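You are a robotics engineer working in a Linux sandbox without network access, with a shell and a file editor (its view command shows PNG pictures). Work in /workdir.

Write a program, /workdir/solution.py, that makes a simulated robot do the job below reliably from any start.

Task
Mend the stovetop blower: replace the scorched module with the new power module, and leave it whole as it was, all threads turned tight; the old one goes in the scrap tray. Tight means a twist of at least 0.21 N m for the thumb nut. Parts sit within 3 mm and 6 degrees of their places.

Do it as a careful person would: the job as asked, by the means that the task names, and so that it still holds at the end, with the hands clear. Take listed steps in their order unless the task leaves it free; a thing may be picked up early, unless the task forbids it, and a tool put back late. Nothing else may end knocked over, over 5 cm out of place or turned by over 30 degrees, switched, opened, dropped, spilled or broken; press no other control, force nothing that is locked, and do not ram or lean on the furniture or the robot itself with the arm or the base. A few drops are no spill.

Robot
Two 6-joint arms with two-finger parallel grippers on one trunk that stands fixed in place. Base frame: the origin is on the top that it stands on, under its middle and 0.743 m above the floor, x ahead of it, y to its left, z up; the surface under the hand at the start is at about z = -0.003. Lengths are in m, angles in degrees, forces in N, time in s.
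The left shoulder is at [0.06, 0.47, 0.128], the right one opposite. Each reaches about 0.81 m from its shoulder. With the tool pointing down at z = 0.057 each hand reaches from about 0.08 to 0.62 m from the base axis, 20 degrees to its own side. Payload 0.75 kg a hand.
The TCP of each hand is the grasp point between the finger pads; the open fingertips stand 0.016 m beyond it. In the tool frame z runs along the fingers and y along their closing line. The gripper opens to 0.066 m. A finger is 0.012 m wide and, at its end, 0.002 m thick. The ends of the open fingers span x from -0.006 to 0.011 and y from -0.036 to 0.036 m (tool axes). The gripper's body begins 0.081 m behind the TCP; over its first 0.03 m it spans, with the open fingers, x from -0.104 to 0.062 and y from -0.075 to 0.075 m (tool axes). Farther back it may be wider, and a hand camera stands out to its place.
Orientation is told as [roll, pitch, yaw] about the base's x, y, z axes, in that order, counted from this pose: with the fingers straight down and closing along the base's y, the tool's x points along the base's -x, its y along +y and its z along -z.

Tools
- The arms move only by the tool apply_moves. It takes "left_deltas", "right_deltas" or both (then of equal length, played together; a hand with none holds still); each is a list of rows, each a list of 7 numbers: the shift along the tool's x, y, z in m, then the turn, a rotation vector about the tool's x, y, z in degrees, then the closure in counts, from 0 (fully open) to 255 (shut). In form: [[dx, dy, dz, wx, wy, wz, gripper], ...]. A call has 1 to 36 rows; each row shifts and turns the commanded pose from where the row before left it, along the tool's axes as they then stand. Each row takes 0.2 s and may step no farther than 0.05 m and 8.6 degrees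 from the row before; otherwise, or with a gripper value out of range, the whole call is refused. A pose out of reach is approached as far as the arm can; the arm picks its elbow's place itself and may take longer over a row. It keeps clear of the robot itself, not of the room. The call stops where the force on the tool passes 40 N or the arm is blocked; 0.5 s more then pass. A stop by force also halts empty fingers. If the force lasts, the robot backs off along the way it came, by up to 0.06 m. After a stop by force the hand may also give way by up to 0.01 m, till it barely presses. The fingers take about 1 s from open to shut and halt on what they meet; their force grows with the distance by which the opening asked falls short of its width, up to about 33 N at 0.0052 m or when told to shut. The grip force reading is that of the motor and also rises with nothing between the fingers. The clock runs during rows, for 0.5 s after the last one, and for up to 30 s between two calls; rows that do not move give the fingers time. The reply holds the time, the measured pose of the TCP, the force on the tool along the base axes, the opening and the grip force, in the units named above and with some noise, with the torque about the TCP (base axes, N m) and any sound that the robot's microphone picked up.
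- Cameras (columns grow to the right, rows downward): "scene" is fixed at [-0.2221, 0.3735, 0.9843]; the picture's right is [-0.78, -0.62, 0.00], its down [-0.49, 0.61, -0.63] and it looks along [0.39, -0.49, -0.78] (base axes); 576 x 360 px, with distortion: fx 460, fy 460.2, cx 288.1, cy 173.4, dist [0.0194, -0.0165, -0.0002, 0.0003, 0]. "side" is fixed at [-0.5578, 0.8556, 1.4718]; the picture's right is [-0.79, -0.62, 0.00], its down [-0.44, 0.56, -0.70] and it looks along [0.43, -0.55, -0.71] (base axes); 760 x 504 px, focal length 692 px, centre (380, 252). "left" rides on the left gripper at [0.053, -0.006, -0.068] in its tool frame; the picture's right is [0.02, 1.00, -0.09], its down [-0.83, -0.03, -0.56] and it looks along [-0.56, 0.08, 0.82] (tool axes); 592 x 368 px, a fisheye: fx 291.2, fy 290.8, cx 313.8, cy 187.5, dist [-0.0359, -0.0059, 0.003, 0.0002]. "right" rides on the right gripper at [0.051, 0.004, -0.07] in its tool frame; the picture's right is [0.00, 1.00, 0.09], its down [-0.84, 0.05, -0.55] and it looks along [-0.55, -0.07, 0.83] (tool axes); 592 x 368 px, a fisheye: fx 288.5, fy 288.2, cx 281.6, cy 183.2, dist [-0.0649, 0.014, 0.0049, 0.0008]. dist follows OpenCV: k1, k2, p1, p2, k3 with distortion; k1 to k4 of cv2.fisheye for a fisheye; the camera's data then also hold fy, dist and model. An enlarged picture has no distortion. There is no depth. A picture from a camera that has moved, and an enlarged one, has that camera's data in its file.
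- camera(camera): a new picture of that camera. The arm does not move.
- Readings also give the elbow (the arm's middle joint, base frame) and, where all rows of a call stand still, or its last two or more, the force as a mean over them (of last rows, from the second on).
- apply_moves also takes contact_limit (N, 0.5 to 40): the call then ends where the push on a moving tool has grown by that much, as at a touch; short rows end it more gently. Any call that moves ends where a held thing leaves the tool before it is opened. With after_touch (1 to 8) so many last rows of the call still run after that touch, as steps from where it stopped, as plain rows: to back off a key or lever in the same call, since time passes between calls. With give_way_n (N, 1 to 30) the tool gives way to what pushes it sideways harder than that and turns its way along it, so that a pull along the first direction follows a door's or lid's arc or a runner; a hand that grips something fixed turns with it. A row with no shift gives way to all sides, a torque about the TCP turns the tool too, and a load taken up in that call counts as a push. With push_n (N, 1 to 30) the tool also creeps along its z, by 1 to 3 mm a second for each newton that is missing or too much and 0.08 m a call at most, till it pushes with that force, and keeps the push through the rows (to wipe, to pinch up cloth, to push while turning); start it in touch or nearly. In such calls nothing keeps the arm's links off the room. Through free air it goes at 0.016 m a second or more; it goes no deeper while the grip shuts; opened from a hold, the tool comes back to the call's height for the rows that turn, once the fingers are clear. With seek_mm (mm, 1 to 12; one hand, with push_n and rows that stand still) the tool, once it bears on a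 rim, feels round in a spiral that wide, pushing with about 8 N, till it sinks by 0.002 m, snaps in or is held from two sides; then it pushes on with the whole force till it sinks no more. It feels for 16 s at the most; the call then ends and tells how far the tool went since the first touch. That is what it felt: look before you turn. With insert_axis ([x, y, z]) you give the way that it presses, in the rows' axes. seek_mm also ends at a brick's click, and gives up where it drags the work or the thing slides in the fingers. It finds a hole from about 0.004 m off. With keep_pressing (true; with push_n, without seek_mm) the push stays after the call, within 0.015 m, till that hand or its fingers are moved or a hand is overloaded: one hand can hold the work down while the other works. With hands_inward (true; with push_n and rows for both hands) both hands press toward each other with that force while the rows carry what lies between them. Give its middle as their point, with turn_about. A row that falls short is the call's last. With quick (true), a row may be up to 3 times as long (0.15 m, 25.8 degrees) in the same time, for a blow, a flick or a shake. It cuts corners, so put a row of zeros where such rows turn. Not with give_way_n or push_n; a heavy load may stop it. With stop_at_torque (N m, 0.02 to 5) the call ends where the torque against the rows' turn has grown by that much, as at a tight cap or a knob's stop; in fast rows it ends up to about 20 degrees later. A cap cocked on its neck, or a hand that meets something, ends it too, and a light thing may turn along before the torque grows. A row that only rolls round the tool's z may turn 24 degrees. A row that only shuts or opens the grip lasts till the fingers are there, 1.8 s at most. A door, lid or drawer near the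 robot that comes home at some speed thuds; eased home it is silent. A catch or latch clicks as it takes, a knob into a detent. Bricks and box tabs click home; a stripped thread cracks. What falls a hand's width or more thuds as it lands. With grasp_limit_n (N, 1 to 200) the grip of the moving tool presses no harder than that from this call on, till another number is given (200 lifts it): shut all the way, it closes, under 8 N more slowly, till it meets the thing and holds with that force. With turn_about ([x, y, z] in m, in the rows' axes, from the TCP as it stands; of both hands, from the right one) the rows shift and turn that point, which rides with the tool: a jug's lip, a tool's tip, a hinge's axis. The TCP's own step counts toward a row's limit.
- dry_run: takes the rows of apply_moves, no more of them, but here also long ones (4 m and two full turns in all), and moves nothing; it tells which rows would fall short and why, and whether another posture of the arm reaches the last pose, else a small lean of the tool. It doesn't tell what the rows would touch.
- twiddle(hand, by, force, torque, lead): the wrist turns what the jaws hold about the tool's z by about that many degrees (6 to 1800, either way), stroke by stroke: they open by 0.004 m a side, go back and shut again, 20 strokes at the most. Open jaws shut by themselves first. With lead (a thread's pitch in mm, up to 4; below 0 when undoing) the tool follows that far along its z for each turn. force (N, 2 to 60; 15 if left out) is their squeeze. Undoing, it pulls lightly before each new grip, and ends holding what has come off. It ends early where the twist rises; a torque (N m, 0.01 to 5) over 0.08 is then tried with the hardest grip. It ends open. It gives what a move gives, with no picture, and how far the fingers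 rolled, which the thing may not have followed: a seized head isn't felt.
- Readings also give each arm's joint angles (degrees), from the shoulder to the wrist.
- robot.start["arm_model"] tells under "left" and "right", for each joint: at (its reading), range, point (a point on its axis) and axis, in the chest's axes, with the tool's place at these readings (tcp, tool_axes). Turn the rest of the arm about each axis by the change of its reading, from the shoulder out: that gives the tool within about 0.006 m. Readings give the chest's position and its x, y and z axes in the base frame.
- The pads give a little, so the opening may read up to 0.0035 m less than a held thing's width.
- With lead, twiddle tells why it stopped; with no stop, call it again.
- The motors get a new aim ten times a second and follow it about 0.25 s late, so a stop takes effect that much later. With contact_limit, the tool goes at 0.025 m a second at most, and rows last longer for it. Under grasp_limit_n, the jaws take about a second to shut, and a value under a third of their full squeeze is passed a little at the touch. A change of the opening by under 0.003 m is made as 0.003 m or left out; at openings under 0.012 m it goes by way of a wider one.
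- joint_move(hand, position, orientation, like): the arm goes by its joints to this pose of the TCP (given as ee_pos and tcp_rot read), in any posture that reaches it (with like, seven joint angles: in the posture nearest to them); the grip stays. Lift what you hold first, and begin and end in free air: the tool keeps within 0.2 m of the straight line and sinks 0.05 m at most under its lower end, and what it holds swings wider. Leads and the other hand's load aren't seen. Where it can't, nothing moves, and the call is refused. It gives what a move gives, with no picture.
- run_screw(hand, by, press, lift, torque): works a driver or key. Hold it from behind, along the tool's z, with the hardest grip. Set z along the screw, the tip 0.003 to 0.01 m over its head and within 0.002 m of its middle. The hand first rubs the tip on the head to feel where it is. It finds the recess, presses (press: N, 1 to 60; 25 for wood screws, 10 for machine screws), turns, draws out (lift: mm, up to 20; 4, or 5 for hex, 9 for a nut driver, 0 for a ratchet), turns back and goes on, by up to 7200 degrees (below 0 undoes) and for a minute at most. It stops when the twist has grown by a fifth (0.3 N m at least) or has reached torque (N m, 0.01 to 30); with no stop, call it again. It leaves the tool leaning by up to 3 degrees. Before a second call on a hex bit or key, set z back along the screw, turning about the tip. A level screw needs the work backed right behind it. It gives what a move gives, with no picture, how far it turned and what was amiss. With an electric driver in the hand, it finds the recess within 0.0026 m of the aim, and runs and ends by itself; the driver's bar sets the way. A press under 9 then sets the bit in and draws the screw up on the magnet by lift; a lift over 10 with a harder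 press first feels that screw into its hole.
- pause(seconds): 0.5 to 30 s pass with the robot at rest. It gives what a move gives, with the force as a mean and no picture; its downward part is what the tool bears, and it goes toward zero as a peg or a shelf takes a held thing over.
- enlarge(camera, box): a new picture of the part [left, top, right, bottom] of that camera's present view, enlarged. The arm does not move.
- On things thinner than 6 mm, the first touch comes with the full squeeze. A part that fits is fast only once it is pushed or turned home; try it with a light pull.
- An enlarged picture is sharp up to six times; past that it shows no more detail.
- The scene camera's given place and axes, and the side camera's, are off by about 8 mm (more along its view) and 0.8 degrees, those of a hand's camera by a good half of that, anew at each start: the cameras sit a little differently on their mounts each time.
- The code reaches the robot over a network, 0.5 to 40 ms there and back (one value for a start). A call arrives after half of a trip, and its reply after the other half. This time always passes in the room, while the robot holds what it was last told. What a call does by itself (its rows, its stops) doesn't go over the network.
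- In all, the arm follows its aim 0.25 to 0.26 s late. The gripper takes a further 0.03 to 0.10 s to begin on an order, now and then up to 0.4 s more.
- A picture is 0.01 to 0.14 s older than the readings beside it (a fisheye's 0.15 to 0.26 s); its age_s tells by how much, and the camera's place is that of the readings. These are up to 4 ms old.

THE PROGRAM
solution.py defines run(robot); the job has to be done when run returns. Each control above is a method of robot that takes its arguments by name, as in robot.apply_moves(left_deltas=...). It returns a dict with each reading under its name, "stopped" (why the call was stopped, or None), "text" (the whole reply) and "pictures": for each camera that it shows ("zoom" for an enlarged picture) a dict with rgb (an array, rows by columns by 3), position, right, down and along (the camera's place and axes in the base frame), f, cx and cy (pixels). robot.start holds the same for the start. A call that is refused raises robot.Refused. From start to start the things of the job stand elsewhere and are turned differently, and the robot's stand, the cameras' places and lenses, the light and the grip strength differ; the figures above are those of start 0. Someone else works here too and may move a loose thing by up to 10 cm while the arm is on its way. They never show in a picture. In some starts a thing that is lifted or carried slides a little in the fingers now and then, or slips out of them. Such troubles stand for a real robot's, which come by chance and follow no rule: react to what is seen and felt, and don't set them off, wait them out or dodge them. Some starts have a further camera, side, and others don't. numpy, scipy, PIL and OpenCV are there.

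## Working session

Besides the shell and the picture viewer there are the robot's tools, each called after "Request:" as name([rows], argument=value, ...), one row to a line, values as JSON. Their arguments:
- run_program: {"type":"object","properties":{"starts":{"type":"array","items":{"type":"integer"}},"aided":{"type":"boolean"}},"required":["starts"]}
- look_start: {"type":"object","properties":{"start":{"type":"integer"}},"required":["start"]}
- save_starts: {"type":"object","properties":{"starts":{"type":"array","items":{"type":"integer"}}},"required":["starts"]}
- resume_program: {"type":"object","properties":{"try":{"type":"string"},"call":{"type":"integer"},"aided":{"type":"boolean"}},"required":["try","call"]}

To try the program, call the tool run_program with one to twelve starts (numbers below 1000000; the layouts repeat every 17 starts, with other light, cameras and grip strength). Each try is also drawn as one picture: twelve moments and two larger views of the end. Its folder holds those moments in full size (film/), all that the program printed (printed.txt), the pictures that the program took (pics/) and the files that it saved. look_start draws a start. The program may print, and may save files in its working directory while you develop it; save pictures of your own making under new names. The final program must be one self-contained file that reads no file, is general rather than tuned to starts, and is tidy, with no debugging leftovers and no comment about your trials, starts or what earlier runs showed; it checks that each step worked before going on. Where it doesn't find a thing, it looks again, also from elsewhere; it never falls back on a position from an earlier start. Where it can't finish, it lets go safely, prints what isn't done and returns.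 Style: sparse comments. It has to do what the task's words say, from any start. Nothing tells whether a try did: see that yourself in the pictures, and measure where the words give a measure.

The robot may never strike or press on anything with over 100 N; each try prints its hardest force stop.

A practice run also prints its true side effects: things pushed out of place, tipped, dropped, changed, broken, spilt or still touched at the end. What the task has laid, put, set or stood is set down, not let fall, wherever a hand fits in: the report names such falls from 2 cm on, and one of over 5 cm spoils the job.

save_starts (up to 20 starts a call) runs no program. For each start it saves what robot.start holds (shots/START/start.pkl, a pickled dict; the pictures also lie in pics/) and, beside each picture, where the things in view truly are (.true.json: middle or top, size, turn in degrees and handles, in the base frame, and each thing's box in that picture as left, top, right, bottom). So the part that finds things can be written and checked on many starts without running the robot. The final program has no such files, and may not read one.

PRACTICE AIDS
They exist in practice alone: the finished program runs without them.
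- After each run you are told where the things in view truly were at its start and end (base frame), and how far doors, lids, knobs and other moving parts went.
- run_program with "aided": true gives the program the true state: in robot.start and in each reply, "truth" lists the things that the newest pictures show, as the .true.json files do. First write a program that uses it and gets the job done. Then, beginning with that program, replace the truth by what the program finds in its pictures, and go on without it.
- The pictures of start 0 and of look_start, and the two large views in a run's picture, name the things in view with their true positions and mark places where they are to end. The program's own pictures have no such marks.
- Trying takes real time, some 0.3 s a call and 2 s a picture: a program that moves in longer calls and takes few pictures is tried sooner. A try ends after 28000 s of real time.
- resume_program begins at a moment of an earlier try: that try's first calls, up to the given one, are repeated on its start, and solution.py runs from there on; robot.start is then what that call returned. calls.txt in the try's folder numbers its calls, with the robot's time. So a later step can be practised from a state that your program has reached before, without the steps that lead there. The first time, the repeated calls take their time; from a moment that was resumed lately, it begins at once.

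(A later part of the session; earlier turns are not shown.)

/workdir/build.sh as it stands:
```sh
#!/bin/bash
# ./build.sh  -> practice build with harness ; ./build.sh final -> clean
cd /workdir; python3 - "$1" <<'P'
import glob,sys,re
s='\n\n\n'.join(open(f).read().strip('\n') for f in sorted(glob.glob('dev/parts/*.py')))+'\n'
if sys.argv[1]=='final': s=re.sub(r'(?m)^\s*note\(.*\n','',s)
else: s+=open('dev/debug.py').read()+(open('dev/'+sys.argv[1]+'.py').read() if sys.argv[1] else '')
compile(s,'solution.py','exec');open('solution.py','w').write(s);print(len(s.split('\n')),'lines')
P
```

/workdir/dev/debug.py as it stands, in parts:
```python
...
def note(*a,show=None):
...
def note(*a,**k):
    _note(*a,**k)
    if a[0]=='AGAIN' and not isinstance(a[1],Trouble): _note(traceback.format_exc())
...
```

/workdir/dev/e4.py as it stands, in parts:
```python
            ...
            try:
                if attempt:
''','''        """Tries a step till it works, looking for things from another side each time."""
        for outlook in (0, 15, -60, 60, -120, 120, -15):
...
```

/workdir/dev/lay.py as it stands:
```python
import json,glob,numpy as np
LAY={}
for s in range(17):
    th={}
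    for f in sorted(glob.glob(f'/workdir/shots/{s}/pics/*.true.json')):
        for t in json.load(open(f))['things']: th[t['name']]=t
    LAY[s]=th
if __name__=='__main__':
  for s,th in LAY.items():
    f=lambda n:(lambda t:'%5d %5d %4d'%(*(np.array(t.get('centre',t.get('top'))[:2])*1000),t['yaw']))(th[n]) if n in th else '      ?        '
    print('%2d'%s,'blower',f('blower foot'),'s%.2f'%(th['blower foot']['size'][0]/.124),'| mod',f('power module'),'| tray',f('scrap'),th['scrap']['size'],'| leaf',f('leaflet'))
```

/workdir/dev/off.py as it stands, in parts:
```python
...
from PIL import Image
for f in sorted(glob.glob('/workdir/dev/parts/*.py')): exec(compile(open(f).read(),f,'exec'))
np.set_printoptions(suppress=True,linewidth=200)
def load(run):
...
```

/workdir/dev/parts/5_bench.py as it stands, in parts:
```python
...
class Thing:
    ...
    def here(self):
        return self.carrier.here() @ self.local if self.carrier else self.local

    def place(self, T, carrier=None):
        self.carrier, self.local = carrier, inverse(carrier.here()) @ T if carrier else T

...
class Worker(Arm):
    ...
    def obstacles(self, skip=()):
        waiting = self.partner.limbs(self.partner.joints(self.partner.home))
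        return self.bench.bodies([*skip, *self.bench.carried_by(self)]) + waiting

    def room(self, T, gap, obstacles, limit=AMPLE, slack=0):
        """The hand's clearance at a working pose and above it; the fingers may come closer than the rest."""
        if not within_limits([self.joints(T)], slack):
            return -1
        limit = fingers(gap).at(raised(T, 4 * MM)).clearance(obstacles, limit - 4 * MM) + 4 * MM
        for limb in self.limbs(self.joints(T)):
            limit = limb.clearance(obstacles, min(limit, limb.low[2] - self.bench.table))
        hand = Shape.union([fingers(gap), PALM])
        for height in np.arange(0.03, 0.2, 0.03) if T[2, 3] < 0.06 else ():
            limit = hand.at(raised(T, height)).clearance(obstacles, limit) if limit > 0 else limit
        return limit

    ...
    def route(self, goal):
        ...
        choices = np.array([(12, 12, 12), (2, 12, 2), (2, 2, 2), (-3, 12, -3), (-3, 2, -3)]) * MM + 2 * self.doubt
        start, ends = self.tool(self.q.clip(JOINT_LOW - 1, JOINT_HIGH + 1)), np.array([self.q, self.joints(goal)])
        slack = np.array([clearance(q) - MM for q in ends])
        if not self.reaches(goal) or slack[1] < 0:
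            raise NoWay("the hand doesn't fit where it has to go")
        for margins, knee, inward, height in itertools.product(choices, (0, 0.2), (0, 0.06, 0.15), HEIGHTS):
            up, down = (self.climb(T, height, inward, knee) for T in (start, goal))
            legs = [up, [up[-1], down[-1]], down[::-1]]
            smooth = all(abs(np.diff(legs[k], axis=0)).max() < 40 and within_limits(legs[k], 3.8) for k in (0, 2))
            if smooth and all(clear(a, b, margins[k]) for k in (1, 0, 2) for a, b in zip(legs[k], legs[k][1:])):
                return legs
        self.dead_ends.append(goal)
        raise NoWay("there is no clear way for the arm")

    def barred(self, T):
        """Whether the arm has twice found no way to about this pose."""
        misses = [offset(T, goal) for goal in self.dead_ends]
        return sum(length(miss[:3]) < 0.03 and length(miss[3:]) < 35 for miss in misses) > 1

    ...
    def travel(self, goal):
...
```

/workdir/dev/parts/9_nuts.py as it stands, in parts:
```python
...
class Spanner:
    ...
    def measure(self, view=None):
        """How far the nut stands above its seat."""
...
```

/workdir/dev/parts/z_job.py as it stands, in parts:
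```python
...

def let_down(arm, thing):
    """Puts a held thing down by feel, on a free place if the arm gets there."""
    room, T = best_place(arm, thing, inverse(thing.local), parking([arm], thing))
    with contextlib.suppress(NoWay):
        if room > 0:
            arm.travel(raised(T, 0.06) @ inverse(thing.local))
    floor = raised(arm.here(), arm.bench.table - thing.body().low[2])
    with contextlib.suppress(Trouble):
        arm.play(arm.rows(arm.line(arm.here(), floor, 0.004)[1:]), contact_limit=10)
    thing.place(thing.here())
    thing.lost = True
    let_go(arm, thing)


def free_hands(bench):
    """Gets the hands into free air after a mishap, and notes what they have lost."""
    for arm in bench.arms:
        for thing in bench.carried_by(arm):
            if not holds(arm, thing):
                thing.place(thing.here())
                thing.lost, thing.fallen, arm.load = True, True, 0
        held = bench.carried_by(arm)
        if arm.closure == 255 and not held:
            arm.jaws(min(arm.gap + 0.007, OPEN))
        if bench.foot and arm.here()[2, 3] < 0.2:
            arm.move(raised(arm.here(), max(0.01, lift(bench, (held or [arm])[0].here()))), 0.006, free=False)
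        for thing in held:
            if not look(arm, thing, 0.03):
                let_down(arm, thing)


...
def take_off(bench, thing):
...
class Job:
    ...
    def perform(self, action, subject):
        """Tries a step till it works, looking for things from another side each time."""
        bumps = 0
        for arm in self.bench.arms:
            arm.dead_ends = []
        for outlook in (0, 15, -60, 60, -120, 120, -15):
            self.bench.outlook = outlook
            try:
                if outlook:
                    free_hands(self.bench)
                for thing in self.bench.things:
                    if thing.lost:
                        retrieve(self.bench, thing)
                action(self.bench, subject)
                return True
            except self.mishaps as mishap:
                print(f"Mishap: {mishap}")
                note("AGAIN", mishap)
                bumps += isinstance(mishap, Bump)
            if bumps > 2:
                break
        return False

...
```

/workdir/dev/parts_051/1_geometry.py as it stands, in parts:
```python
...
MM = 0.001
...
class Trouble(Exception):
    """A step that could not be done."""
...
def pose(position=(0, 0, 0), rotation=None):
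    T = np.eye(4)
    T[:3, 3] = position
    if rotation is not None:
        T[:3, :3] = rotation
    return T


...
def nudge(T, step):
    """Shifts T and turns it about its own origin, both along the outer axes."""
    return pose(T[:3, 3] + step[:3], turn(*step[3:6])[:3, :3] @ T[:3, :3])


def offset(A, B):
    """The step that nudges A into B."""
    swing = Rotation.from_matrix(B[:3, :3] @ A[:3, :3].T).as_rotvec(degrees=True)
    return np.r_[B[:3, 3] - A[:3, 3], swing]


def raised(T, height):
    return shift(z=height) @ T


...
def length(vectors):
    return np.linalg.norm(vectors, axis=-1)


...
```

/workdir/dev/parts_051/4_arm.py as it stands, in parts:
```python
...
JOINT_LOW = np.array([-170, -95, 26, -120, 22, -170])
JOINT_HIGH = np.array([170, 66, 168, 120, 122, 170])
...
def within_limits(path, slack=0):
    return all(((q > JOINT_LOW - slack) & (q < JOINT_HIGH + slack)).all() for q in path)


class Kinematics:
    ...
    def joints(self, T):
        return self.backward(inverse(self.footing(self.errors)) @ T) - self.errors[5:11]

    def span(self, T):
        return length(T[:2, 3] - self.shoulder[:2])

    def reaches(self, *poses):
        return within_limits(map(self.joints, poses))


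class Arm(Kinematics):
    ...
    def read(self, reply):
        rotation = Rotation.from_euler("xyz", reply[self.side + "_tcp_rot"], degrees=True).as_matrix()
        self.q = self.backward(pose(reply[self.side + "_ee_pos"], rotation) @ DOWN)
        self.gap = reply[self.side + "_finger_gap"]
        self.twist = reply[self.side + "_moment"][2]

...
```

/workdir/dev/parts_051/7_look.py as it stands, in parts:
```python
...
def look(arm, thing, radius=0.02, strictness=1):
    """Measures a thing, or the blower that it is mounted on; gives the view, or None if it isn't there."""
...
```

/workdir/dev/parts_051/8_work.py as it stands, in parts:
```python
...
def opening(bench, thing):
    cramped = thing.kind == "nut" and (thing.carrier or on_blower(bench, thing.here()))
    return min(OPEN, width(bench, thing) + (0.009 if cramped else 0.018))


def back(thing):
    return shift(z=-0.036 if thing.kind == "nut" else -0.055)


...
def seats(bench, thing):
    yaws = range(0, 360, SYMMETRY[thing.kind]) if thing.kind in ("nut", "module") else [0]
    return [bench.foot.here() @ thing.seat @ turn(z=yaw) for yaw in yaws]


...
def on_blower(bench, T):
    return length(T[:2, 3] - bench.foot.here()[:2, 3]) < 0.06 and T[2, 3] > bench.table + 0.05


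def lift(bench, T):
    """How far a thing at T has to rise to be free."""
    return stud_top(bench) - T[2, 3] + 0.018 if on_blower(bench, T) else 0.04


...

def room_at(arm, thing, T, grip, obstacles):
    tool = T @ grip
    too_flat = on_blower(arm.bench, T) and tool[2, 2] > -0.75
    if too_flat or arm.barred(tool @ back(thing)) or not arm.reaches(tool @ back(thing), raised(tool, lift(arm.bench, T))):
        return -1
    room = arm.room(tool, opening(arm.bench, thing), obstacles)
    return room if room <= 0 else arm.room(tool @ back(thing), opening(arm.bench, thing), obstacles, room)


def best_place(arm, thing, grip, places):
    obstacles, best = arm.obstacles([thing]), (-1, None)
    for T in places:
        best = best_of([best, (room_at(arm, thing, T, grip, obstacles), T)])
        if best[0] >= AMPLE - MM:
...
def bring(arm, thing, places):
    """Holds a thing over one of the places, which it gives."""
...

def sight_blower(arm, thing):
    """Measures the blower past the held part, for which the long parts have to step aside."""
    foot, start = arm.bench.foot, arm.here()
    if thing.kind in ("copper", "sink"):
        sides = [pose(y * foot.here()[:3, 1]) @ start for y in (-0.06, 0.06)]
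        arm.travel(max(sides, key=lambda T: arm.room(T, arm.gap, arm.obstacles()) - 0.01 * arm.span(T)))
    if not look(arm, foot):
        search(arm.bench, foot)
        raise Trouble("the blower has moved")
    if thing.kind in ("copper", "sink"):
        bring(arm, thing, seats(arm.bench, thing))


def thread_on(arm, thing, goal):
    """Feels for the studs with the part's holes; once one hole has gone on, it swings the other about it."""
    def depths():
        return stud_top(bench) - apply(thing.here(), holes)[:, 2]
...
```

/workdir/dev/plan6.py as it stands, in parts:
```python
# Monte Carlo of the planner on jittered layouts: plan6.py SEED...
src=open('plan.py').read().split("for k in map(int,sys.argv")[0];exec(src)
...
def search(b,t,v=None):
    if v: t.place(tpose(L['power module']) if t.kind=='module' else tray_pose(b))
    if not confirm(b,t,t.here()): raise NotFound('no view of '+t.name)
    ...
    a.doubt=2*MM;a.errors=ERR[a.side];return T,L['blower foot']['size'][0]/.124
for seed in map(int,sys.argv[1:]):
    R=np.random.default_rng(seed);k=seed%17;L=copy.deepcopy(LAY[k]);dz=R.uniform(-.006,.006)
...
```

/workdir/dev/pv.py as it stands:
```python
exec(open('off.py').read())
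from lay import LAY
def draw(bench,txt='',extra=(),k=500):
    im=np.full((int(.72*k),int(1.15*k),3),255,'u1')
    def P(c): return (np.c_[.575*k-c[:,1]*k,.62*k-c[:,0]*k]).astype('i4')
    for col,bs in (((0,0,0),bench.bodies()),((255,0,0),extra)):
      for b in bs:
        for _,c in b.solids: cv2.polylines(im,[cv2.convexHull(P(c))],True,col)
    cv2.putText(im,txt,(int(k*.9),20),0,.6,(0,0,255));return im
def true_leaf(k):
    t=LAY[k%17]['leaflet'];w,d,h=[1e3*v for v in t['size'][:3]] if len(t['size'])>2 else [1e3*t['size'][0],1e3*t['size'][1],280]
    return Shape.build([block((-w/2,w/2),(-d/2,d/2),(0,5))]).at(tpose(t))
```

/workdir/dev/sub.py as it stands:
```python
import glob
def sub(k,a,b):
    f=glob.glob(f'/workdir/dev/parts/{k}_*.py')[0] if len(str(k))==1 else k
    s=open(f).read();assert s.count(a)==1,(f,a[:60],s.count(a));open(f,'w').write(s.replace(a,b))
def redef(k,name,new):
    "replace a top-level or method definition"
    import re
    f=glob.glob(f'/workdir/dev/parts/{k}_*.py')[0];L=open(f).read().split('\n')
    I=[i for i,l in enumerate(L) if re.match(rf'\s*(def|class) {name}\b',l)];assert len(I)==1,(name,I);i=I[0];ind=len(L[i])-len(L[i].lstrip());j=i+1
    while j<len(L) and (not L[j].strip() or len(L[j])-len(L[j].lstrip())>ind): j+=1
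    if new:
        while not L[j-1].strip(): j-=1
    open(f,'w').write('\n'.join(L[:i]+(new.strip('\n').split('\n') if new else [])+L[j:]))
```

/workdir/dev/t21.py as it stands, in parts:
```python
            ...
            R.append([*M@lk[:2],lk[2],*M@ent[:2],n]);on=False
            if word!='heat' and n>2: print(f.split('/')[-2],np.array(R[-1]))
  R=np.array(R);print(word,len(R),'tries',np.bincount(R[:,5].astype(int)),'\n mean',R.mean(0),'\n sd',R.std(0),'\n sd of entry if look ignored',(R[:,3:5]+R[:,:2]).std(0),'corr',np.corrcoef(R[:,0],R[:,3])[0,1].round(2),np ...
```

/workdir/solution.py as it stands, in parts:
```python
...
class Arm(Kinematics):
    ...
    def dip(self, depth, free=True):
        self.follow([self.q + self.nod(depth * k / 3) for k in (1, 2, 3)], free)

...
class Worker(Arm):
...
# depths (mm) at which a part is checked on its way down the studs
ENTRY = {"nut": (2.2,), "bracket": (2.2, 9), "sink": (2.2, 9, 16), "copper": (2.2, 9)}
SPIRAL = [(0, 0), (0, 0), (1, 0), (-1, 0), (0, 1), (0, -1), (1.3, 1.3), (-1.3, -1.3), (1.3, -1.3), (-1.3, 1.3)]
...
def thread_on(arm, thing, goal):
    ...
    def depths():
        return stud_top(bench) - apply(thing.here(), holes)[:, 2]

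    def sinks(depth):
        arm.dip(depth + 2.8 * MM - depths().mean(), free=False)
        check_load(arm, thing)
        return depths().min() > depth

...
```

```bash
cd /workdir/dev; python3 - <<'E'
from sub import *
redef(8,'sight_blower','''
def sight_blower(arm, thing):
    """Measures the blower past the held part; long parts step aside, but still hide too much for a fine measure."""
    foot, start, expected = arm.bench.foot, arm.here(), arm.bench.foot.here()
    if thing.kind in ("copper", "sink"):
        sides = [pose(y * expected[:3, 1]) @ start for y in (-0.06, 0.06)]
        arm.travel(max(sides, key=lambda T: arm.room(T, arm.gap, arm.obstacles()) - 0.01 * arm.span(T)))
    if not look(arm, foot):
        search(arm.bench, foot)
        raise Trouble("the blower has moved")
    if thing.kind in ("copper", "sink"):
        change = offset(expected, foot.here())
        if length(change[:2]) < 3.5 * MM and abs(change[5]) < 2:
            foot.place(nudge(expected, 0.3 * change))
        bring(arm, thing, seats(arm.bench, thing))
''')
redef(8,'room_at','''
def room_at(arm, thing, T, grip, obstacles):
    """The hand's room for a thing at T, which counts for less where a joint is close to its limit."""
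    tool = T @ grip
    poses = [tool, tool @ back(thing), raised(tool, lift(arm.bench, T))]
    too_flat = on_blower(arm.bench, T) and tool[2, 2] > -0.75
    spare = headroom([arm.joints(stage) for stage in poses])
    if too_flat or spare <= 0 or arm.barred(poses[1]):
        return -1
    room = arm.room(tool, opening(arm.bench, thing), obstacles)
    room = room if room <= 0 else arm.room(poses[1], opening(arm.bench, thing), obstacles, room)
    return min(room, (2 + 2.5 * spare) * MM)
''')
redef(4,'within_limits','''
def headroom(path):
    """How many degrees these joint angles keep from their limits."""
    return np.minimum(np.subtract(path, JOINT_LOW), np.subtract(JOINT_HIGH, path)).min()
''')
sub(4,'return within_limits(map(self.joints, poses))','return headroom([self.joints(T) for T in poses]) > 0')
sub(5,'if not within_limits([self.joints(T)], slack):','if headroom(self.joints(T)) <= -slack:')
sub(5,'within_limits(legs[k], 3.8)','headroom(legs[k]) > -3.8')
sub('z','''def free_hands(bench):
    """Gets the hands into free air after a mishap, and notes what they have lost."""''','''def free_hands(bench, regrip=False):
    """Gets the hands into free air after a mishap, and notes what they have lost; to regrip, they park their load."""''')
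sub('z','''                let_down(arm, thing)


def unload''','''                let_down(arm, thing)
            elif regrip:
                take_off(bench, thing)


def unload''')
sub('z','''                    free_hands(self.bench)
                for''','''                    free_hands(self.bench, regrip=attempt in (3, 5))
                for''')
sub('z','for outlook in (0, 15, -60, 60, -120, 120, -15):','for attempt, outlook in enumerate((0, 15, -60, 60, -120, 120, -15)):')
sub('z','                if outlook:\n','                if attempt:\n')
E
grep -n "within_limits\|reaches(" parts/*
export OMP_NUM_THREADS=1 OPENBLAS_NUM_THREADS=1
# add in-hand jitter to the planner Monte Carlo
python3 - <<'E'
s=open('plan6.py').read()
s=s.replace("for seed in map(","""def look(a,t,*k):
    if t.carrier is a: t.local=nudge(t.local,R.normal(0,1,6)*[.0004,.0002,.0004,.3,.8,.4])
    elif t.carrier is None and t.kind!='foot': t.local=nudge(t.local,R.normal(0,1,6)*[.0015,.0015,0,0,0,1.2])
    else: f=a.bench.foot;f.local=nudge(f.local,R.normal(0,1,6)*[.0007,.0007,0,0,0,.6])
    return True
for seed in map(""")
open('plan6.py','w').write(s)
E
timeout 560 python3 plan6.py $(seq 100 2 180) > /tmp/a.txt 2>&1 & timeout 560 python3 plan6.py $(seq 101 2 181) > /tmp/b.txt 2>&1; wait; cat /tmp/a.txt /tmp/b.txt | wc -l; cat /tmp/a.txt /tmp/b.txt | sort -n | grep -v "picks 1[012] ok $"; cat /tmp/a.txt /tmp/b.txt | awk '{n[$2]=n[$2]" "$5} END{for(k in n) printf "%s:%s; ",k,n[k]}'
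```

```text
parts/4_arm.py:56:    def reaches(self, *poses):
parts/4_arm.py:235:            if sight[2] < -0.5 and self.reaches(T):
parts/5_bench.py:137:        if not self.reaches(goal) or slack[1] < 0:
parts/9_nuts.py:30:                                if arm.reaches(T @ back(self.nut))])
82
0: 11 11 11 11 11; 1: 10 10 10 10 10; 2: 10 10 10 10 10; 3: 11 11 11 11 11; 4: 10 10 10 10 10; 5: 11 11 11 11 11; 6: 11 11 11 11 11; 7: 11 10 10 10 11; 8: 10 10 10 10 10; 9: 10 10 11 10 10; 10: 12 12 12 11 12; 11: 10 10 10 10 10; 12: 10 10 10 10; 13: 11 11 11 11; 14: 12 11 11 11; 15: 10 10 10 10 10; 16: 10 10 10 10 10; 
```

```bash
cd /workdir/dev; python3 - <<'E'
from sub import *
redef(4,'reaches','''
    def reaches(self, T):
        return headroom(self.joints(T)) > 0
''')
E
export OMP_NUM_THREADS=1 OPENBLAS_NUM_THREADS=1
mkdir -p /tmp/old; sed "s#dev/parts/#dev/parts_051/#" off.py > /tmp/old/off.py; cp plan.py plan4.py lay.py pv.py /tmp/old/
timeout 550 python3 plan4.py 0 4 8 12 15 > /tmp/a.txt 2>&1 & (cd /tmp/old; timeout 550 python3 plan4.py 0 4 8 12 15 > /tmp/b.txt 2>&1); wait; echo NEW; cut -c1-330 /tmp/a.txt | head -30; echo OLD; cut -c1-330 /tmp/b.txt | head -30
```

```text
NEW
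0 module 0 [13. -7.] 0 Lpow:9@54>40 ok
0 copper 0 [22. -5.] 0 Lcop:12@54>40 ok
0 sink 0 [28.  8.] 0 Lhea:13@44>40 ok
0 sink 90 [28.  8.] 2 Lhea:12/90@44>25 Lhea:15@25>40 ok
0 sink 180 [26. 13.] 3 Lhea:5/180@39>25 Lhea:15/90@25>23 Lhea:15@23>40 ok
0 bracket 0 [19. 19.] 0 Lmot:15@30>40 ok
0 bracket -90 [18. 20.] 3 Lmot:15/90@29>27 Lmot:15@27>40 ok
0 bracket 85 [18. 22.] 4 Lmot:13/69@27>32 Lmot:15@32>40 ok
0 nut 0 [25. 14.] 3 Lfir:10@38>39 s50(7.6)>39 ok
0 nut 41 [26. 28.] 7 Lfir:15/41@27>34 Lfir:10@34>39 s50(7.6)>39 ok
0 nut 90 [26. 34.] 22 Lfir:15/90@24>37 Lfir:13/74@37>40 Lfir:10@40>39 s50(7.6)>39 ok
0 nut 180 [28. 26.] 42 Lfir:12/145@30>31 Lfir:15/90@31>37 Lfir:13/74@37>40 Lfir:10@40>39 s50(7.6)>39 ok
4 module 0 [  7. -15.] 0 Rpow:8@31>42 ok
4 copper 0 [31.  2.] 0 Rcop:12@55>42 ok
4 sink 0 [34. -7.] 0 Rhea:12/8@48>42 ok
4 sink 90 [26. -6.] 1 Rhea:13/90@45>26 Rhea:15@27>42 ok
4 sink 180 [ 30. -11.] 2 Rhea:6/180@43>31 Rhea:15/90@31>31 Rhea:14@31>42 ok
4 bracket 0 [ 35. -17.] 8 Rmot:2/90@42>39 Rmot:15@39>42 ok
4 bracket -90 [ 35. -18.] 1 Rmot:15/90@40>39 Rmot:15@39>42 ok
4 bracket 85 [ 34. -22.] 1 Rmot:15/85@37>39 Rmot:15@39>42 ok
4 nut 0 [26.  1.] 1 Lfir:8/8@50>49 s50(8.8)>47 ok
4 nut 41 [26.  4.] 10 Lfir:11/41@47>45 Lfir:11@45>49 s50(8.8)>47 ok
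4 nut 90 [28.  6.] 15 Rfir:12/90@57>53 Lfir:13/74@50>40 Lfir:10@40>49 s50(8.8)>47 ok
4 nut 180 [24.  8.] 21 Lfir:12/155@43>45 Lfir:13/74@45>45 Lfir:11@45>49 s50(8.8)>47 ok
8 module 0 [  2. -17.] 0 Rpow:10@30>47 ok
8 copper 0 [14. 17.] 0 Lcop:12@30>47 ok
8 sink 0 [24.  8.] 0 Lhea:15@43>47 ok
8 sink 90 [22.  3.] 1 Rhea:15/90@52>29 Rhea:15@29>47 ok
8 sink 180 [26.  4.] 3 Lhea:15/180@47>30 Lhea:15/90@30>34 Lhea:15@34>44 Rhea:15@55>47 ok
8 bracket 0 [32. -2.] 7 Rmot:1/65@52>54 Rmot:8@54>47 ok
OLD
0 module 0 [13. -7.] 0 Lpow:9@54>40 ok
0 copper 0 [22. -5.] 0 Lcop:12@54>40 ok
0 sink 0 [28.  8.] 0 Lhea:13@44>40 ok
0 sink 90 [28.  8.] 2 Lhea:12/90@44>25 Lhea:15@25>40 ok
0 sink 180 [26. 13.] 3 Lhea:5/180@39>25 Lhea:15/90@25>23 Lhea:15@22>40 ok
0 bracket 0 [19. 19.] 0 Lmot:15@30>40 ok
0 bracket -90 [18. 20.] 3 Lmot:15/90@29>27 Lmot:15@27>40 ok
0 bracket 85 [18. 22.] 4 Lmot:13/69@27>32 Lmot:15@32>40 ok
0 nut 0 [25. 14.] 2 Lfir:10@38>39 s50(7.6)>39 ok
0 nut 41 [26. 28.] 6 Lfir:15/41@27>34 Lfir:10@34>39 s50(7.6)>39 ok
0 nut 90 [26. 34.] 21 Lfir:15/90@24>37 Lfir:13/74@37>40 Lfir:10@40>39 s50(7.6)>39 ok
0 nut 180 [28. 26.] 28 Lfir:12/155@30>34 Lfir:12/55@34>40 Lfir:10@40>39 s50(7.6)>39 ok
4 module 0 [  7. -15.] 0 Rpow:8@31>42 ok
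4 copper 0 [31.  2.] 0 Rcop:12@55>42 ok
4 sink 0 [34. -7.] 0 Rhea:12/8@48>42 ok
4 sink 90 [26. -6.] 1 Rhea:13/90@45>26 Rhea:15@26>42 ok
4 sink 180 [ 30. -11.] 2 Rhea:6/180@43>31 Rhea:15/90@31>31 Rhea:14@31>42 ok
4 bracket 0 [ 35. -17.] 7 Rmot:2/90@42>39 Rmot:15@39>42 ok
4 bracket -90 [ 35. -18.] 1 Rmot:15/90@40>39 Rmot:15@39>42 ok
4 bracket 85 [ 34. -22.] 1 Rmot:15/85@37>39 Rmot:15@39>42 ok
4 nut 0 [26.  1.] 1 Lfir:8/8@50>49 s50(8.8)>47 ok
4 nut 41 [26.  4.] 10 Lfir:11/41@47>45 Lfir:11@45>49 s50(8.8)>47 ok
4 nut 90 [28.  6.] 16 Rfir:12/90@57>53 Lfir:13/74@50>40 Lfir:10@40>49 s50(8.8)>47 ok
4 nut 180 [24.  8.] 21 Lfir:12/155@43>45 Lfir:13/74@45>45 Lfir:11@45>49 s50(8.8)>47 ok
8 module 0 [  2. -17.] 0 Rpow:10@30>47 ok
8 copper 0 [  7. -11.] 0 Rcop:9/8@36>47 ok
8 sink 0 [  6. -20.] 0 Rhea:15@27>47 ok
8 sink 90 [  8. -19.] 1 Rhea:15/90@27>29 Rhea:15@29>47 ok
8 sink 180 [  9. -19.] 1 Rhea:15/180@28>27 Rhea:15/90@27>29 Rhea:15@29>47 ok
8 bracket 0 [28.  0.] 5 Rfir:15@48>25 Lmot:0/45@51>50 Rmot:15@53>47 ok
```

```bash
cd /workdir; wc -l /tmp/a.txt /tmp/b.txt | head -2; grep -v "ok$" /tmp/a.txt | cut -c1-200; echo -; grep -v "ok$" /tmp/b.txt | cut -c1-200
cat > dev/x4.py <<'E'

# ---- practice only: makes one mount fail three times with the part in the hand, to test the regrip
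START=int(os.getcwd().split('start')[-1]);LEFT=[3];KIND=['copper','sink','bracket','module','nut',None,None,None][START%8]
_sight=sight_blower
def sight_blower(arm,thing):
    if thing.kind==KIND and LEFT[0]:
        LEFT[0]-=1;raise Trouble('test '+KIND)
    _sight(arm,thing)
_tighten=tighten
def tighten(*a): pass
E
./build.sh x4; rm -rf runs/051*/pics runs/048*/dbg; du -sh .; for s in 559 560 561 563 565 570 571 576 577 580; do echo -n "$s:$((s%17)):$((s%8)) "; done
```

```text
  60 /tmp/a.txt
  60 /tmp/b.txt
-
2287 lines
1.5G	.
559:15:7 560:16:0 561:0:1 563:2:3 565:4:5 570:9:2 571:10:3 576:15:0 577:16:1 580:2:4 
```

Request:
run_program(starts=[559,560,561,563,565,570,577,580], aided=true)

```text
start 559: the program ran to its end; ended at 1875 s after 802 calls; force stops 0; side effects: none; picture: runs/052_start559/film.png
truly, at the start (base frame, m): blower foot middle [0.163, -0.01, 0.07], turned -66.0 degrees; power module middle [0.177, 0.148, 0.003], turned 120.0 degrees; copper plate middle [0.163, -0.01, 0.084], turned -66.0 degrees; heat sink middle [0.163, -0.01, 0.105], turned -66.0 degrees; motor bracket middle [0.152, -0.015, 0.141], turned -66.0 degrees; propeller middle [0.127, -0.026, 0.146], turned -66.0 degrees; thumb nut middle [0.145, 0.032, 0.137], turned -66.0 degrees; thumb nut middle [0.182, -0.052, 0.139], turned 33.0 degrees; scrap top [0.196, -0.244, 0.001], turned -96.0 degrees; scrap tray middle [0.196, -0.244, 0.009], turned -96.0 degrees; leaflet middle [0.394, 0.283, 0.129], turned -91.0 degrees
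truly, at the end (base frame, m): blower foot middle [0.149, -0.019, 0.07], turned -63.0 degrees; power module middle [0.149, -0.018, 0.075], turned -63.0 degrees; copper plate middle [0.149, -0.018, 0.084], turned -64.0 degrees; heat sink middle [0.149, -0.018, 0.105], turned -64.0 degrees; motor bracket middle [0.138, -0.023, 0.141], turned -63.0 degrees; propeller middle [0.114, -0.035, 0.146], turned -63.0 degrees; thumb nut middle [0.128, 0.023, 0.139], turned 176.0 degrees; thumb nut middle [0.169, -0.06, 0.139], turned -74.0 degrees; scorched module middle [0.194, -0.246, 0.007], turned -5.0 degrees; scrap top [0.196, -0.244, 0.001], turned -96.0 degrees; leaflet middle [0.394, 0.283, 0.129], turned -91.0 degrees; scrap tray middle [0.196, -0.244, 0.009], turned -96.0 degrees
Mishap: stopped in row 13 (right hand): the held thing left the tool; the commanded pose is now the measured one
Mishap: stopped in row 10 (left hand): the held thing left the tool; the commanded pose is now the measured one
Mishap: stopped in row 18 (left hand): the held thing left the tool; the commanded pose is now the measured one
The blower is mended, and the scorched module is in the scrap tray.
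802 calls 1700 s

start 560: the program ran to its end; ended at 1744 s after 780 calls; force stops 0; side effects: none; picture: runs/052_start560/film.png
truly, at the start (base frame, m): blower foot middle [0.161, 0.017, 0.072], turned -108.0 degrees; power module middle [0.199, 0.189, 0.005], turned -54.0 degrees; copper plate middle [0.161, 0.017, 0.087], turned -107.0 degrees; heat sink middle [0.161, 0.017, 0.109], turned -107.0 degrees; motor bracket middle [0.149, 0.02, 0.145], turned -107.0 degrees; propeller middle [0.122, 0.029, 0.15], turned -107.0 degrees; thumb nut middle [0.175, 0.061, 0.142], turned -11.0 degrees; thumb nut middle [0.147, -0.028, 0.141], turned -107.0 degrees; scorched module middle [0.161, 0.017, 0.078], turned -107.0 degrees; scrap top [0.09, -0.226, 0.003], turned -23.0 degrees; leaflet middle [0.446, 0.29, 0.139], turned -86.0 degrees; scrap tray middle [0.09, -0.226, 0.011], turned -23.0 degrees
truly, at the end (base frame, m): blower foot middle [0.159, 0.023, 0.072], turned -112.0 degrees; power module middle [0.159, 0.023, 0.078], turned 157.0 degrees; copper plate middle [0.158, 0.023, 0.087], turned -113.0 degrees; heat sink middle [0.158, 0.024, 0.109], turned -112.0 degrees; motor bracket middle [0.147, 0.028, 0.145], turned -113.0 degrees; propeller middle [0.121, 0.039, 0.15], turned -113.0 degrees; thumb nut middle [0.177, 0.067, 0.143], turned 34.0 degrees; thumb nut middle [0.141, -0.02, 0.144], turned 147.0 degrees; scorched module middle [0.096, -0.225, 0.008], turned 67.0 degrees; scrap top [0.09, -0.226, 0.003], turned -23.0 degrees; leaflet middle [0.446, 0.29, 0.139], turned -86.0 degrees; scrap tray middle [0.09, -0.226, 0.011], turned -23.0 degrees
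Mishap: stopped in row 14 (left hand): the held thing left the tool; the commanded pose is now the measured one
Mishap: test copper
Mishap: test copper
Mishap: test copper
The blower is mended, and the scorched module is in the scrap tray.
780 calls 1583 s

start 561: the program ran to its end; ended at 1593 s after 674 calls; force stops 0; side effects: none; picture: runs/052_start561/film.png
truly, at the start (base frame, m): blower foot middle [0.129, 0.068, 0.077], turned -10.0 degrees; power module middle [0.099, -0.051, 0.003], turned -172.0 degrees; copper plate middle [0.129, 0.068, 0.093], turned -10.0 degrees; heat sink middle [0.129, 0.068, 0.117], turned -10.0 degrees; motor bracket middle [0.126, 0.055, 0.156], turned -10.0 degrees; propeller middle [0.121, 0.025, 0.162], turned -10.0 degrees; thumb nut middle [0.078, 0.077, 0.152], turned -10.0 degrees; thumb nut middle [0.179, 0.059, 0.153], turned 65.0 degrees; scorched module middle [0.129, 0.068, 0.083], turned -10.0 degrees; scrap top [0.069, -0.234, 0.0], turned 6.0 degrees; leaflet middle [0.449, 0.2, 0.136], turned -81.0 degrees
truly, at the end (base frame, m): blower foot middle [0.131, 0.073, 0.077], turned -12.0 degrees; power module middle [0.131, 0.073, 0.083], turned -13.0 degrees; copper plate middle [0.131, 0.073, 0.093], turned -12.0 degrees; heat sink middle [0.132, 0.073, 0.117], turned -12.0 degrees; motor bracket middle [0.129, 0.06, 0.156], turned -12.0 degrees; propeller middle [0.123, 0.03, 0.162], turned -12.0 degrees; thumb nut middle [0.081, 0.084, 0.154], turned -86.0 degrees; thumb nut middle [0.182, 0.062, 0.154], turned 102.0 degrees; scorched module middle [0.07, -0.236, 0.007], turned 97.0 degrees; scrap top [0.069, -0.234, 0.0], turned 6.0 degrees; leaflet middle [0.449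, 0.2, 0.136], turned -81.0 degrees; scrap tray middle [0.069, -0.234, 0.009], turned 6.0 degrees
Mishap: test sink
Mishap: test sink
Mishap: test sink
The blower is mended, and the scorched module is in the scrap tray.
674 calls 1518 s

start 563: the program ran to its end; ended at 1641 s after 714 calls; force stops 0; side effects: none; picture: runs/052_start563/film.png
truly, at the start (base frame, m): blower foot middle [0.135, -0.053, 0.081], turned -68.0 degrees; power module middle [0.151, 0.073, 0.002], turned -180.0 degrees; copper plate middle [0.135, -0.053, 0.097], turned -68.0 degrees; heat sink middle [0.135, -0.053, 0.122], turned -68.0 degrees; motor bracket middle [0.122, -0.058, 0.164], turned -68.0 degrees; propeller middle [0.092, -0.07, 0.17], turned -68.0 degrees; thumb nut middle [0.115, -0.003, 0.161], turned -135.0 degrees; thumb nut middle [0.155, -0.104, 0.162], turned 54.0 degrees; scorched module middle [0.135, -0.053, 0.087], turned -68.0 degrees; scrap top [0.136, -0.288, 0.0], turned -87.0 degrees; scrap tray middle [0.136, -0.288, 0.008], turned -87.0 degrees; leaflet middle [0.446, 0.212, 0.12], turned -99.0 degrees
truly, at the end (base frame, m): blower foot middle [0.129, -0.048, 0.081], turned -69.0 degrees; power module middle [0.129, -0.048, 0.087], turned 110.0 degrees; copper plate middle [0.128, -0.049, 0.098], turned -69.0 degrees; heat sink middle [0.129, -0.049, 0.122], turned -69.0 degrees; motor bracket middle [0.116, -0.053, 0.164], turned -69.0 degrees; propeller middle [0.086, -0.065, 0.17], turned -69.0 degrees; thumb nut middle [0.11, 0.002, 0.161], turned -90.0 degrees; thumb nut middle [0.148, -0.099, 0.162], turned -176.0 degrees; scorched module middle [0.131, -0.292, 0.006], turned -176.0 degrees; scrap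 top [0.136, -0.288, 0.0], turned -87.0 degrees; scrap tray middle [0.136, -0.288, 0.008], turned -87.0 degrees; leaflet middle [0.446, 0.212, 0.12], turned -99.0 degrees
Mishap: test module
Mishap: test module
Mishap: test module
The blower is mended, and the scorched module is in the scrap tray.
714 calls 1516 s

start 565: the program ran to its end; ended at 1780 s after 836 calls; force stops 0; side effects: none; picture: runs/052_start565/film.png
truly, at the start (base frame, m): blower foot middle [0.185, -0.064, 0.073], turned -92.0 degrees; power module middle [-0.004, -0.181, -0.002], turned -175.0 degrees; copper plate middle [0.185, -0.064, 0.089], turned -92.0 degrees; heat sink middle [0.185, -0.064, 0.113], turned -92.0 degrees; motor bracket middle [0.172, -0.064, 0.153], turned -92.0 degrees; propeller middle [0.141, -0.063, 0.159], turned -92.0 degrees; thumb nut middle [0.187, -0.012, 0.15], turned -33.0 degrees; thumb nut middle [0.183, -0.116, 0.151], turned 156.0 degrees; scorched module middle [0.185, -0.064, 0.079], turned -92.0 degrees; scrap top [0.191, -0.242, -0.004], turned -104.0 degrees; leaflet middle [0.386, 0.395, 0.132], turned -106.0 degrees; scrap tray middle [0.191, -0.242, 0.004], turned -104.0 degrees
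truly, at the end (base frame, m): blower foot middle [0.18, -0.066, 0.073], turned -90.0 degrees; power module middle [0.18, -0.066, 0.079], turned -90.0 degrees; copper plate middle [0.181, -0.066, 0.089], turned -90.0 degrees; heat sink middle [0.18, -0.067, 0.113], turned -89.0 degrees; motor bracket middle [0.167, -0.067, 0.153], turned -89.0 degrees; propeller middle [0.136, -0.067, 0.159], turned -89.0 degrees; thumb nut middle [0.18, -0.014, 0.151], turned 118.0 degrees; thumb nut middle [0.181, -0.118, 0.151], turned 38.0 degrees; scorched module middle [0.192, -0.244, 0.002], turned 167.0 degrees; scrap top [0.191, -0.242, -0.004], turned -104.0 degrees; leaflet middle [0.386, 0.395, 0.132], turned -106.0 degrees; scrap tray middle [0.191, -0.242, 0.004], turned -104.0 degrees
The blower is mended, and the scorched module is in the scrap tray.
836 calls 1600 s

start 570: the program ran to its end; ended at 1834 s after 825 calls; force stops 0; side effects: none; picture: runs/052_start570/film.png
truly, at the start (base frame, m): blower foot middle [0.136, -0.013, 0.077], turned -100.0 degrees; power module middle [0.043, -0.113, 0.002], turned -159.0 degrees; copper plate middle [0.136, -0.013, 0.093], turned -100.0 degrees; heat sink middle [0.136, -0.013, 0.117], turned -100.0 degrees; motor bracket middle [0.123, -0.01, 0.157], turned -100.0 degrees; propeller middle [0.093, -0.005, 0.163], turned -100.0 degrees; thumb nut middle [0.146, 0.038, 0.155], turned -116.0 degrees; thumb nut middle [0.127, -0.064, 0.153], turned -100.0 degrees; scorched module middle [0.136, -0.013, 0.083], turned -100.0 degrees; scrap top [0.222, -0.257, 0.0], turned -89.0 degrees; leaflet middle [0.326, 0.369, 0.12], turned -76.0 degrees; scrap tray middle [0.222, -0.257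, 0.008], turned -89.0 degrees
truly, at the end (base frame, m): blower foot middle [0.139, -0.014, 0.077], turned -100.0 degrees; power module middle [0.139, -0.015, 0.083], turned -10.0 degrees; copper plate middle [0.14, -0.014, 0.093], turned -100.0 degrees; heat sink middle [0.14, -0.014, 0.117], turned -100.0 degrees; motor bracket middle [0.127, -0.012, 0.157], turned -100.0 degrees; propeller middle [0.096, -0.007, 0.163], turned -100.0 degrees; thumb nut middle [0.148, 0.037, 0.154], turned 60.0 degrees; thumb nut middle [0.13, -0.065, 0.155], turned -7.0 degrees; scorched module middle [0.22, -0.259, 0.006], turned 2.0 degrees; scrap top [0.222, -0.257, 0.0], turned -89.0 degrees; leaflet middle [0.326, 0.369, 0.12], turned -76.0 degrees; scrap tray middle [0.222, -0.257, 0.008], turned -89.0 degrees
Mishap: test bracket
Mishap: test bracket
Mishap: test bracket
The blower is mended, and the scorched module is in the scrap tray.
825 calls 1679 s

start 577: the program ran to its end; ended at 1849 s after 799 calls; force stops 0; side effects: none; picture: runs/052_start577/film.png
truly, at the start (base frame, m): blower foot middle [0.161, 0.017, 0.072], turned -108.0 degrees; power module middle [0.199, 0.189, 0.005], turned -54.0 degrees; copper plate middle [0.161, 0.017, 0.087], turned -107.0 degrees; heat sink middle [0.161, 0.017, 0.109], turned -107.0 degrees; motor bracket middle [0.149, 0.02, 0.145], turned -107.0 degrees; propeller middle [0.122, 0.029, 0.15], turned -107.0 degrees; thumb nut middle [0.175, 0.061, 0.142], turned -11.0 degrees; thumb nut middle [0.147, -0.028, 0.141], turned -107.0 degrees; scorched module middle [0.161, 0.017, 0.078], turned -107.0 degrees; scrap top [0.09, -0.226, 0.003], turned -23.0 degrees; leaflet middle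 [0.446, 0.29, 0.139], turned -86.0 degrees; scrap tray middle [0.09, -0.226, 0.011], turned -23.0 degrees
truly, at the end (base frame, m): blower foot middle [0.163, 0.021, 0.072], turned -111.0 degrees; power module middle [0.163, 0.022, 0.078], turned 159.0 degrees; copper plate middle [0.163, 0.022, 0.087], turned -111.0 degrees; heat sink middle [0.163, 0.022, 0.109], turned -110.0 degrees; motor bracket middle [0.151, 0.026, 0.145], turned -110.0 degrees; propeller middle [0.125, 0.036, 0.15], turned -110.0 degrees; thumb nut middle [0.18, 0.065, 0.142], turned -99.0 degrees; thumb nut middle [0.146, -0.022, 0.142], turned 103.0 degrees; scorched module middle [0.094, -0.228, 0.008], turned -113.0 degrees; scrap top [0.09, -0.226, 0.003], turned -23.0 degrees; leaflet middle [0.446, 0.29, 0.139], turned -86.0 degrees; scrap tray middle [0.09, -0.226, 0.011], turned -23.0 degrees
Mishap: test sink
Mishap: test sink
Mishap: test sink
The blower is mended, and the scorched module is in the scrap tray.
799 calls 1760 s

start 580: the program ran to its end; ended at 1786 s after 794 calls; force stops 0; side effects: none; picture: runs/052_start580/film.png
truly, at the start (base frame, m): blower foot middle [0.135, -0.053, 0.081], turned -68.0 degrees; power module middle [0.151, 0.073, 0.002], turned -180.0 degrees; copper plate middle [0.135, -0.053, 0.097], turned -68.0 degrees; heat sink middle [0.135, -0.053, 0.122], turned -68.0 degrees; motor bracket middle [0.122, -0.058, 0.164], turned -68.0 degrees; propeller middle [0.092, -0.07, 0.17], turned -68.0 degrees; thumb nut middle [0.115, -0.003, 0.161], turned -135.0 degrees; thumb nut middle [0.155, -0.104, 0.162], turned 54.0 degrees; scrap top [0.136, -0.288, 0.0], turned -87.0 degrees; leaflet middle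 [0.446, 0.212, 0.12], turned -99.0 degrees; scrap tray middle [0.136, -0.288, 0.008], turned -87.0 degrees
truly, at the end (base frame, m): blower foot middle [0.128, -0.054, 0.081], turned -69.0 degrees; power module middle [0.128, -0.054, 0.087], turned 21.0 degrees; copper plate middle [0.128, -0.054, 0.098], turned -69.0 degrees; heat sink middle [0.128, -0.055, 0.122], turned -69.0 degrees; motor bracket middle [0.115, -0.06, 0.164], turned -69.0 degrees; propeller middle [0.085, -0.071, 0.17], turned -69.0 degrees; thumb nut middle [0.109, -0.004, 0.162], turned 130.0 degrees; thumb nut middle [0.148, -0.105, 0.162], turned 158.0 degrees; scorched module middle [0.133, -0.294, 0.006], turned -177.0 degrees; scrap top [0.136, -0.288, 0.0], turned -87.0 degrees; scrap tray middle [0.136, -0.288, 0.008], turned -87.0 degrees; leaflet middle [0.446, 0.212, 0.12], turned -99.0 degrees
Mishap: test nut
Mishap: test nut
Mishap: test nut
The blower is mended, and the scorched module is in the scrap tray.
794 calls 1605 s
```

```bash
cd /workdir; sed -e "s#0\[34\]\*#052*#" -e "s/if word!='heat' and n>2/if word!='motor'/" dev/t21.py > /tmp/t21.py; python3 /tmp/t21.py; ./en '052_*' heat | cut -c1-260; rm -rf runs/052*/pics
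```

```text
052_start559 [ 0.22  0.01  0.6   0.61 -0.6   1.  ]
052_start560 [-0.67 -0.85  0.8   0.96  1.26  1.  ]
052_start561 [-0.25  0.77 -0.    1.12  0.01  1.  ]
052_start563 [-0.33 -1.91  0.5   0.17 -0.39  1.  ]
052_start565 [-0.31  0.29  0.2  -0.59 -0.22  1.  ]
052_start570 [ 0.42 -0.64  0.9  -0.12  0.08  1.  ]
052_start577 [-0.51 -0.06  0.   -0.32  0.    1.  ]
052_start580 [-0.28 -0.97  1.4  -0.89 -0.61  1.  ]
copper 8 tries [0 8] 
 mean [-0.21 -0.42  0.55  0.12 -0.06  1.  ] 
 sd [0.34 0.79 0.45 0.68 0.56 0.  ] 
 sd of entry if look ignored [0.75 0.96] corr -0.05 -0.01
052_start559 [ 0.19 -0.3   0.6   0.31 -0.03  1.  ]
052_start560 [-0.04 -0.85  0.4  -0.5   0.26  1.  ]
052_start561 [-0.17  0.37  0.8  -0.25  0.26  3.  ]
052_start563 [ 0.04 -0.45  0.5  -1.1   0.76  1.  ]
052_start565 [-0.61  0.38  2.    0.42 -0.49  6.  ]
052_start570 [ 1.08  0.19  2.3   0.53 -0.11  2.  ]
052_start577 [-0.25 -0.19 -1.2  -0.62  0.95  1.  ]
052_start580 [-0.09 -1.04  2.2   0.65  0.28  3.  ]
heat 8 tries [0 4 1 2 0 0 1] 
 mean [ 0.02 -0.24  0.95 -0.07  0.24  2.25] 
 sd [0.46 0.5  1.1  0.6  0.43 1.64] 
 sd of entry if look ignored [0.83 0.52] corr 0.23 -0.39
motor 8 tries [0 5 2 0 1] 
 mean [-0.03 -0.04  0.41  0.05  0.07  1.62] 
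 sd [0.26 0.26 0.33 0.32 0.52 0.99] 
 sd of entry if look ignored [0.55 0.34] corr 0.8 -0.83
052:559 2.6/3.0 10.7/10.1 10.9/10.6 4.3/3.7 10.3/9.1 18.4/16.1 M0.5
052:560 10.7/11.4 10.7/11.4 14.5/16.0 3.9/4.4 8.5/9.8 6.4/6.3 11.2/12.4 18.7/21.5 M-0.4
052:561 {420 420 AGAIN test sink} {423 423 AGAIN test sink} {426 426 AGAIN test sink} 0.6/-0.3 8.2/-0.9 6.3/7.1 10.1/11.1 20.7/19.3 M0.5
052:563 4.1/4.2 12.0/10.3 19.5/16.2 M-0.2
052:565 7.3/5.1 11.1/8.4 5.8/4.6 14.4/11.6 22.6/15.2 7.1/5.6 11.2/9.0 4.9/3.9 10.9/8.9 -0.5/-1.1 3.2/-0.9 3.8/-1.0 5.2/4.5 14.3/11.7 18.8/15.2 -0.9/-0.9 4.9/2.9 14.0/11.0 16.9/11.5 -1.1/-1.0 4.0/3.6 13.5/11.2 22.0/17.4 M0.8
052:570 3.3/2.0 5.2/4.1 13.1/10.1 21.0/16.6 M1.6
052:577 {436 436 AGAIN test sink} {440 440 AGAIN test sink} {444 444 AGAIN test sink} 2.7/3.0 10.6/11.9 15.2/17.6 4.1/5.4 11.5/14.2 16.1/19.9 M-0.7
052:580 3.7/2.1 -0.7/-1.0 5.1/3.9 12.3/9.9 21.1/16.7 M0.8
```

```bash
cd /workdir/dev; python3 - <<'E'
from sub import *
sub(8,'ENTRY = {"nut": (2.2,), "bracket": (2.2, 9), "sink": (2.2, 9, 16), "copper": (2.2, 9)}','ENTRY = {"nut": (2.2,), "bracket": (2.2, 8), "sink": (2, 8, 14), "copper": (2.2, 8)}')
sub(8,'arm.dip(depth + 2.8 * MM - depths().mean(), free=False)','arm.dip(1.15 * depth + 2.5 * MM - depths().mean(), free=False)')
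E
cd ..; ./build.sh final; grep -c "note(" solution.py; grep -nE "truth|open\(|pickle|os\." solution.py | head; awk 'length>130' solution.py | wc -l; cp -r dev/parts dev/parts_053; cp solution.py dev/sol_053.py; rm -rf runs/052*/dbg; du -sh .
```

```text
2177 lines
0
0
1.5G	.
```

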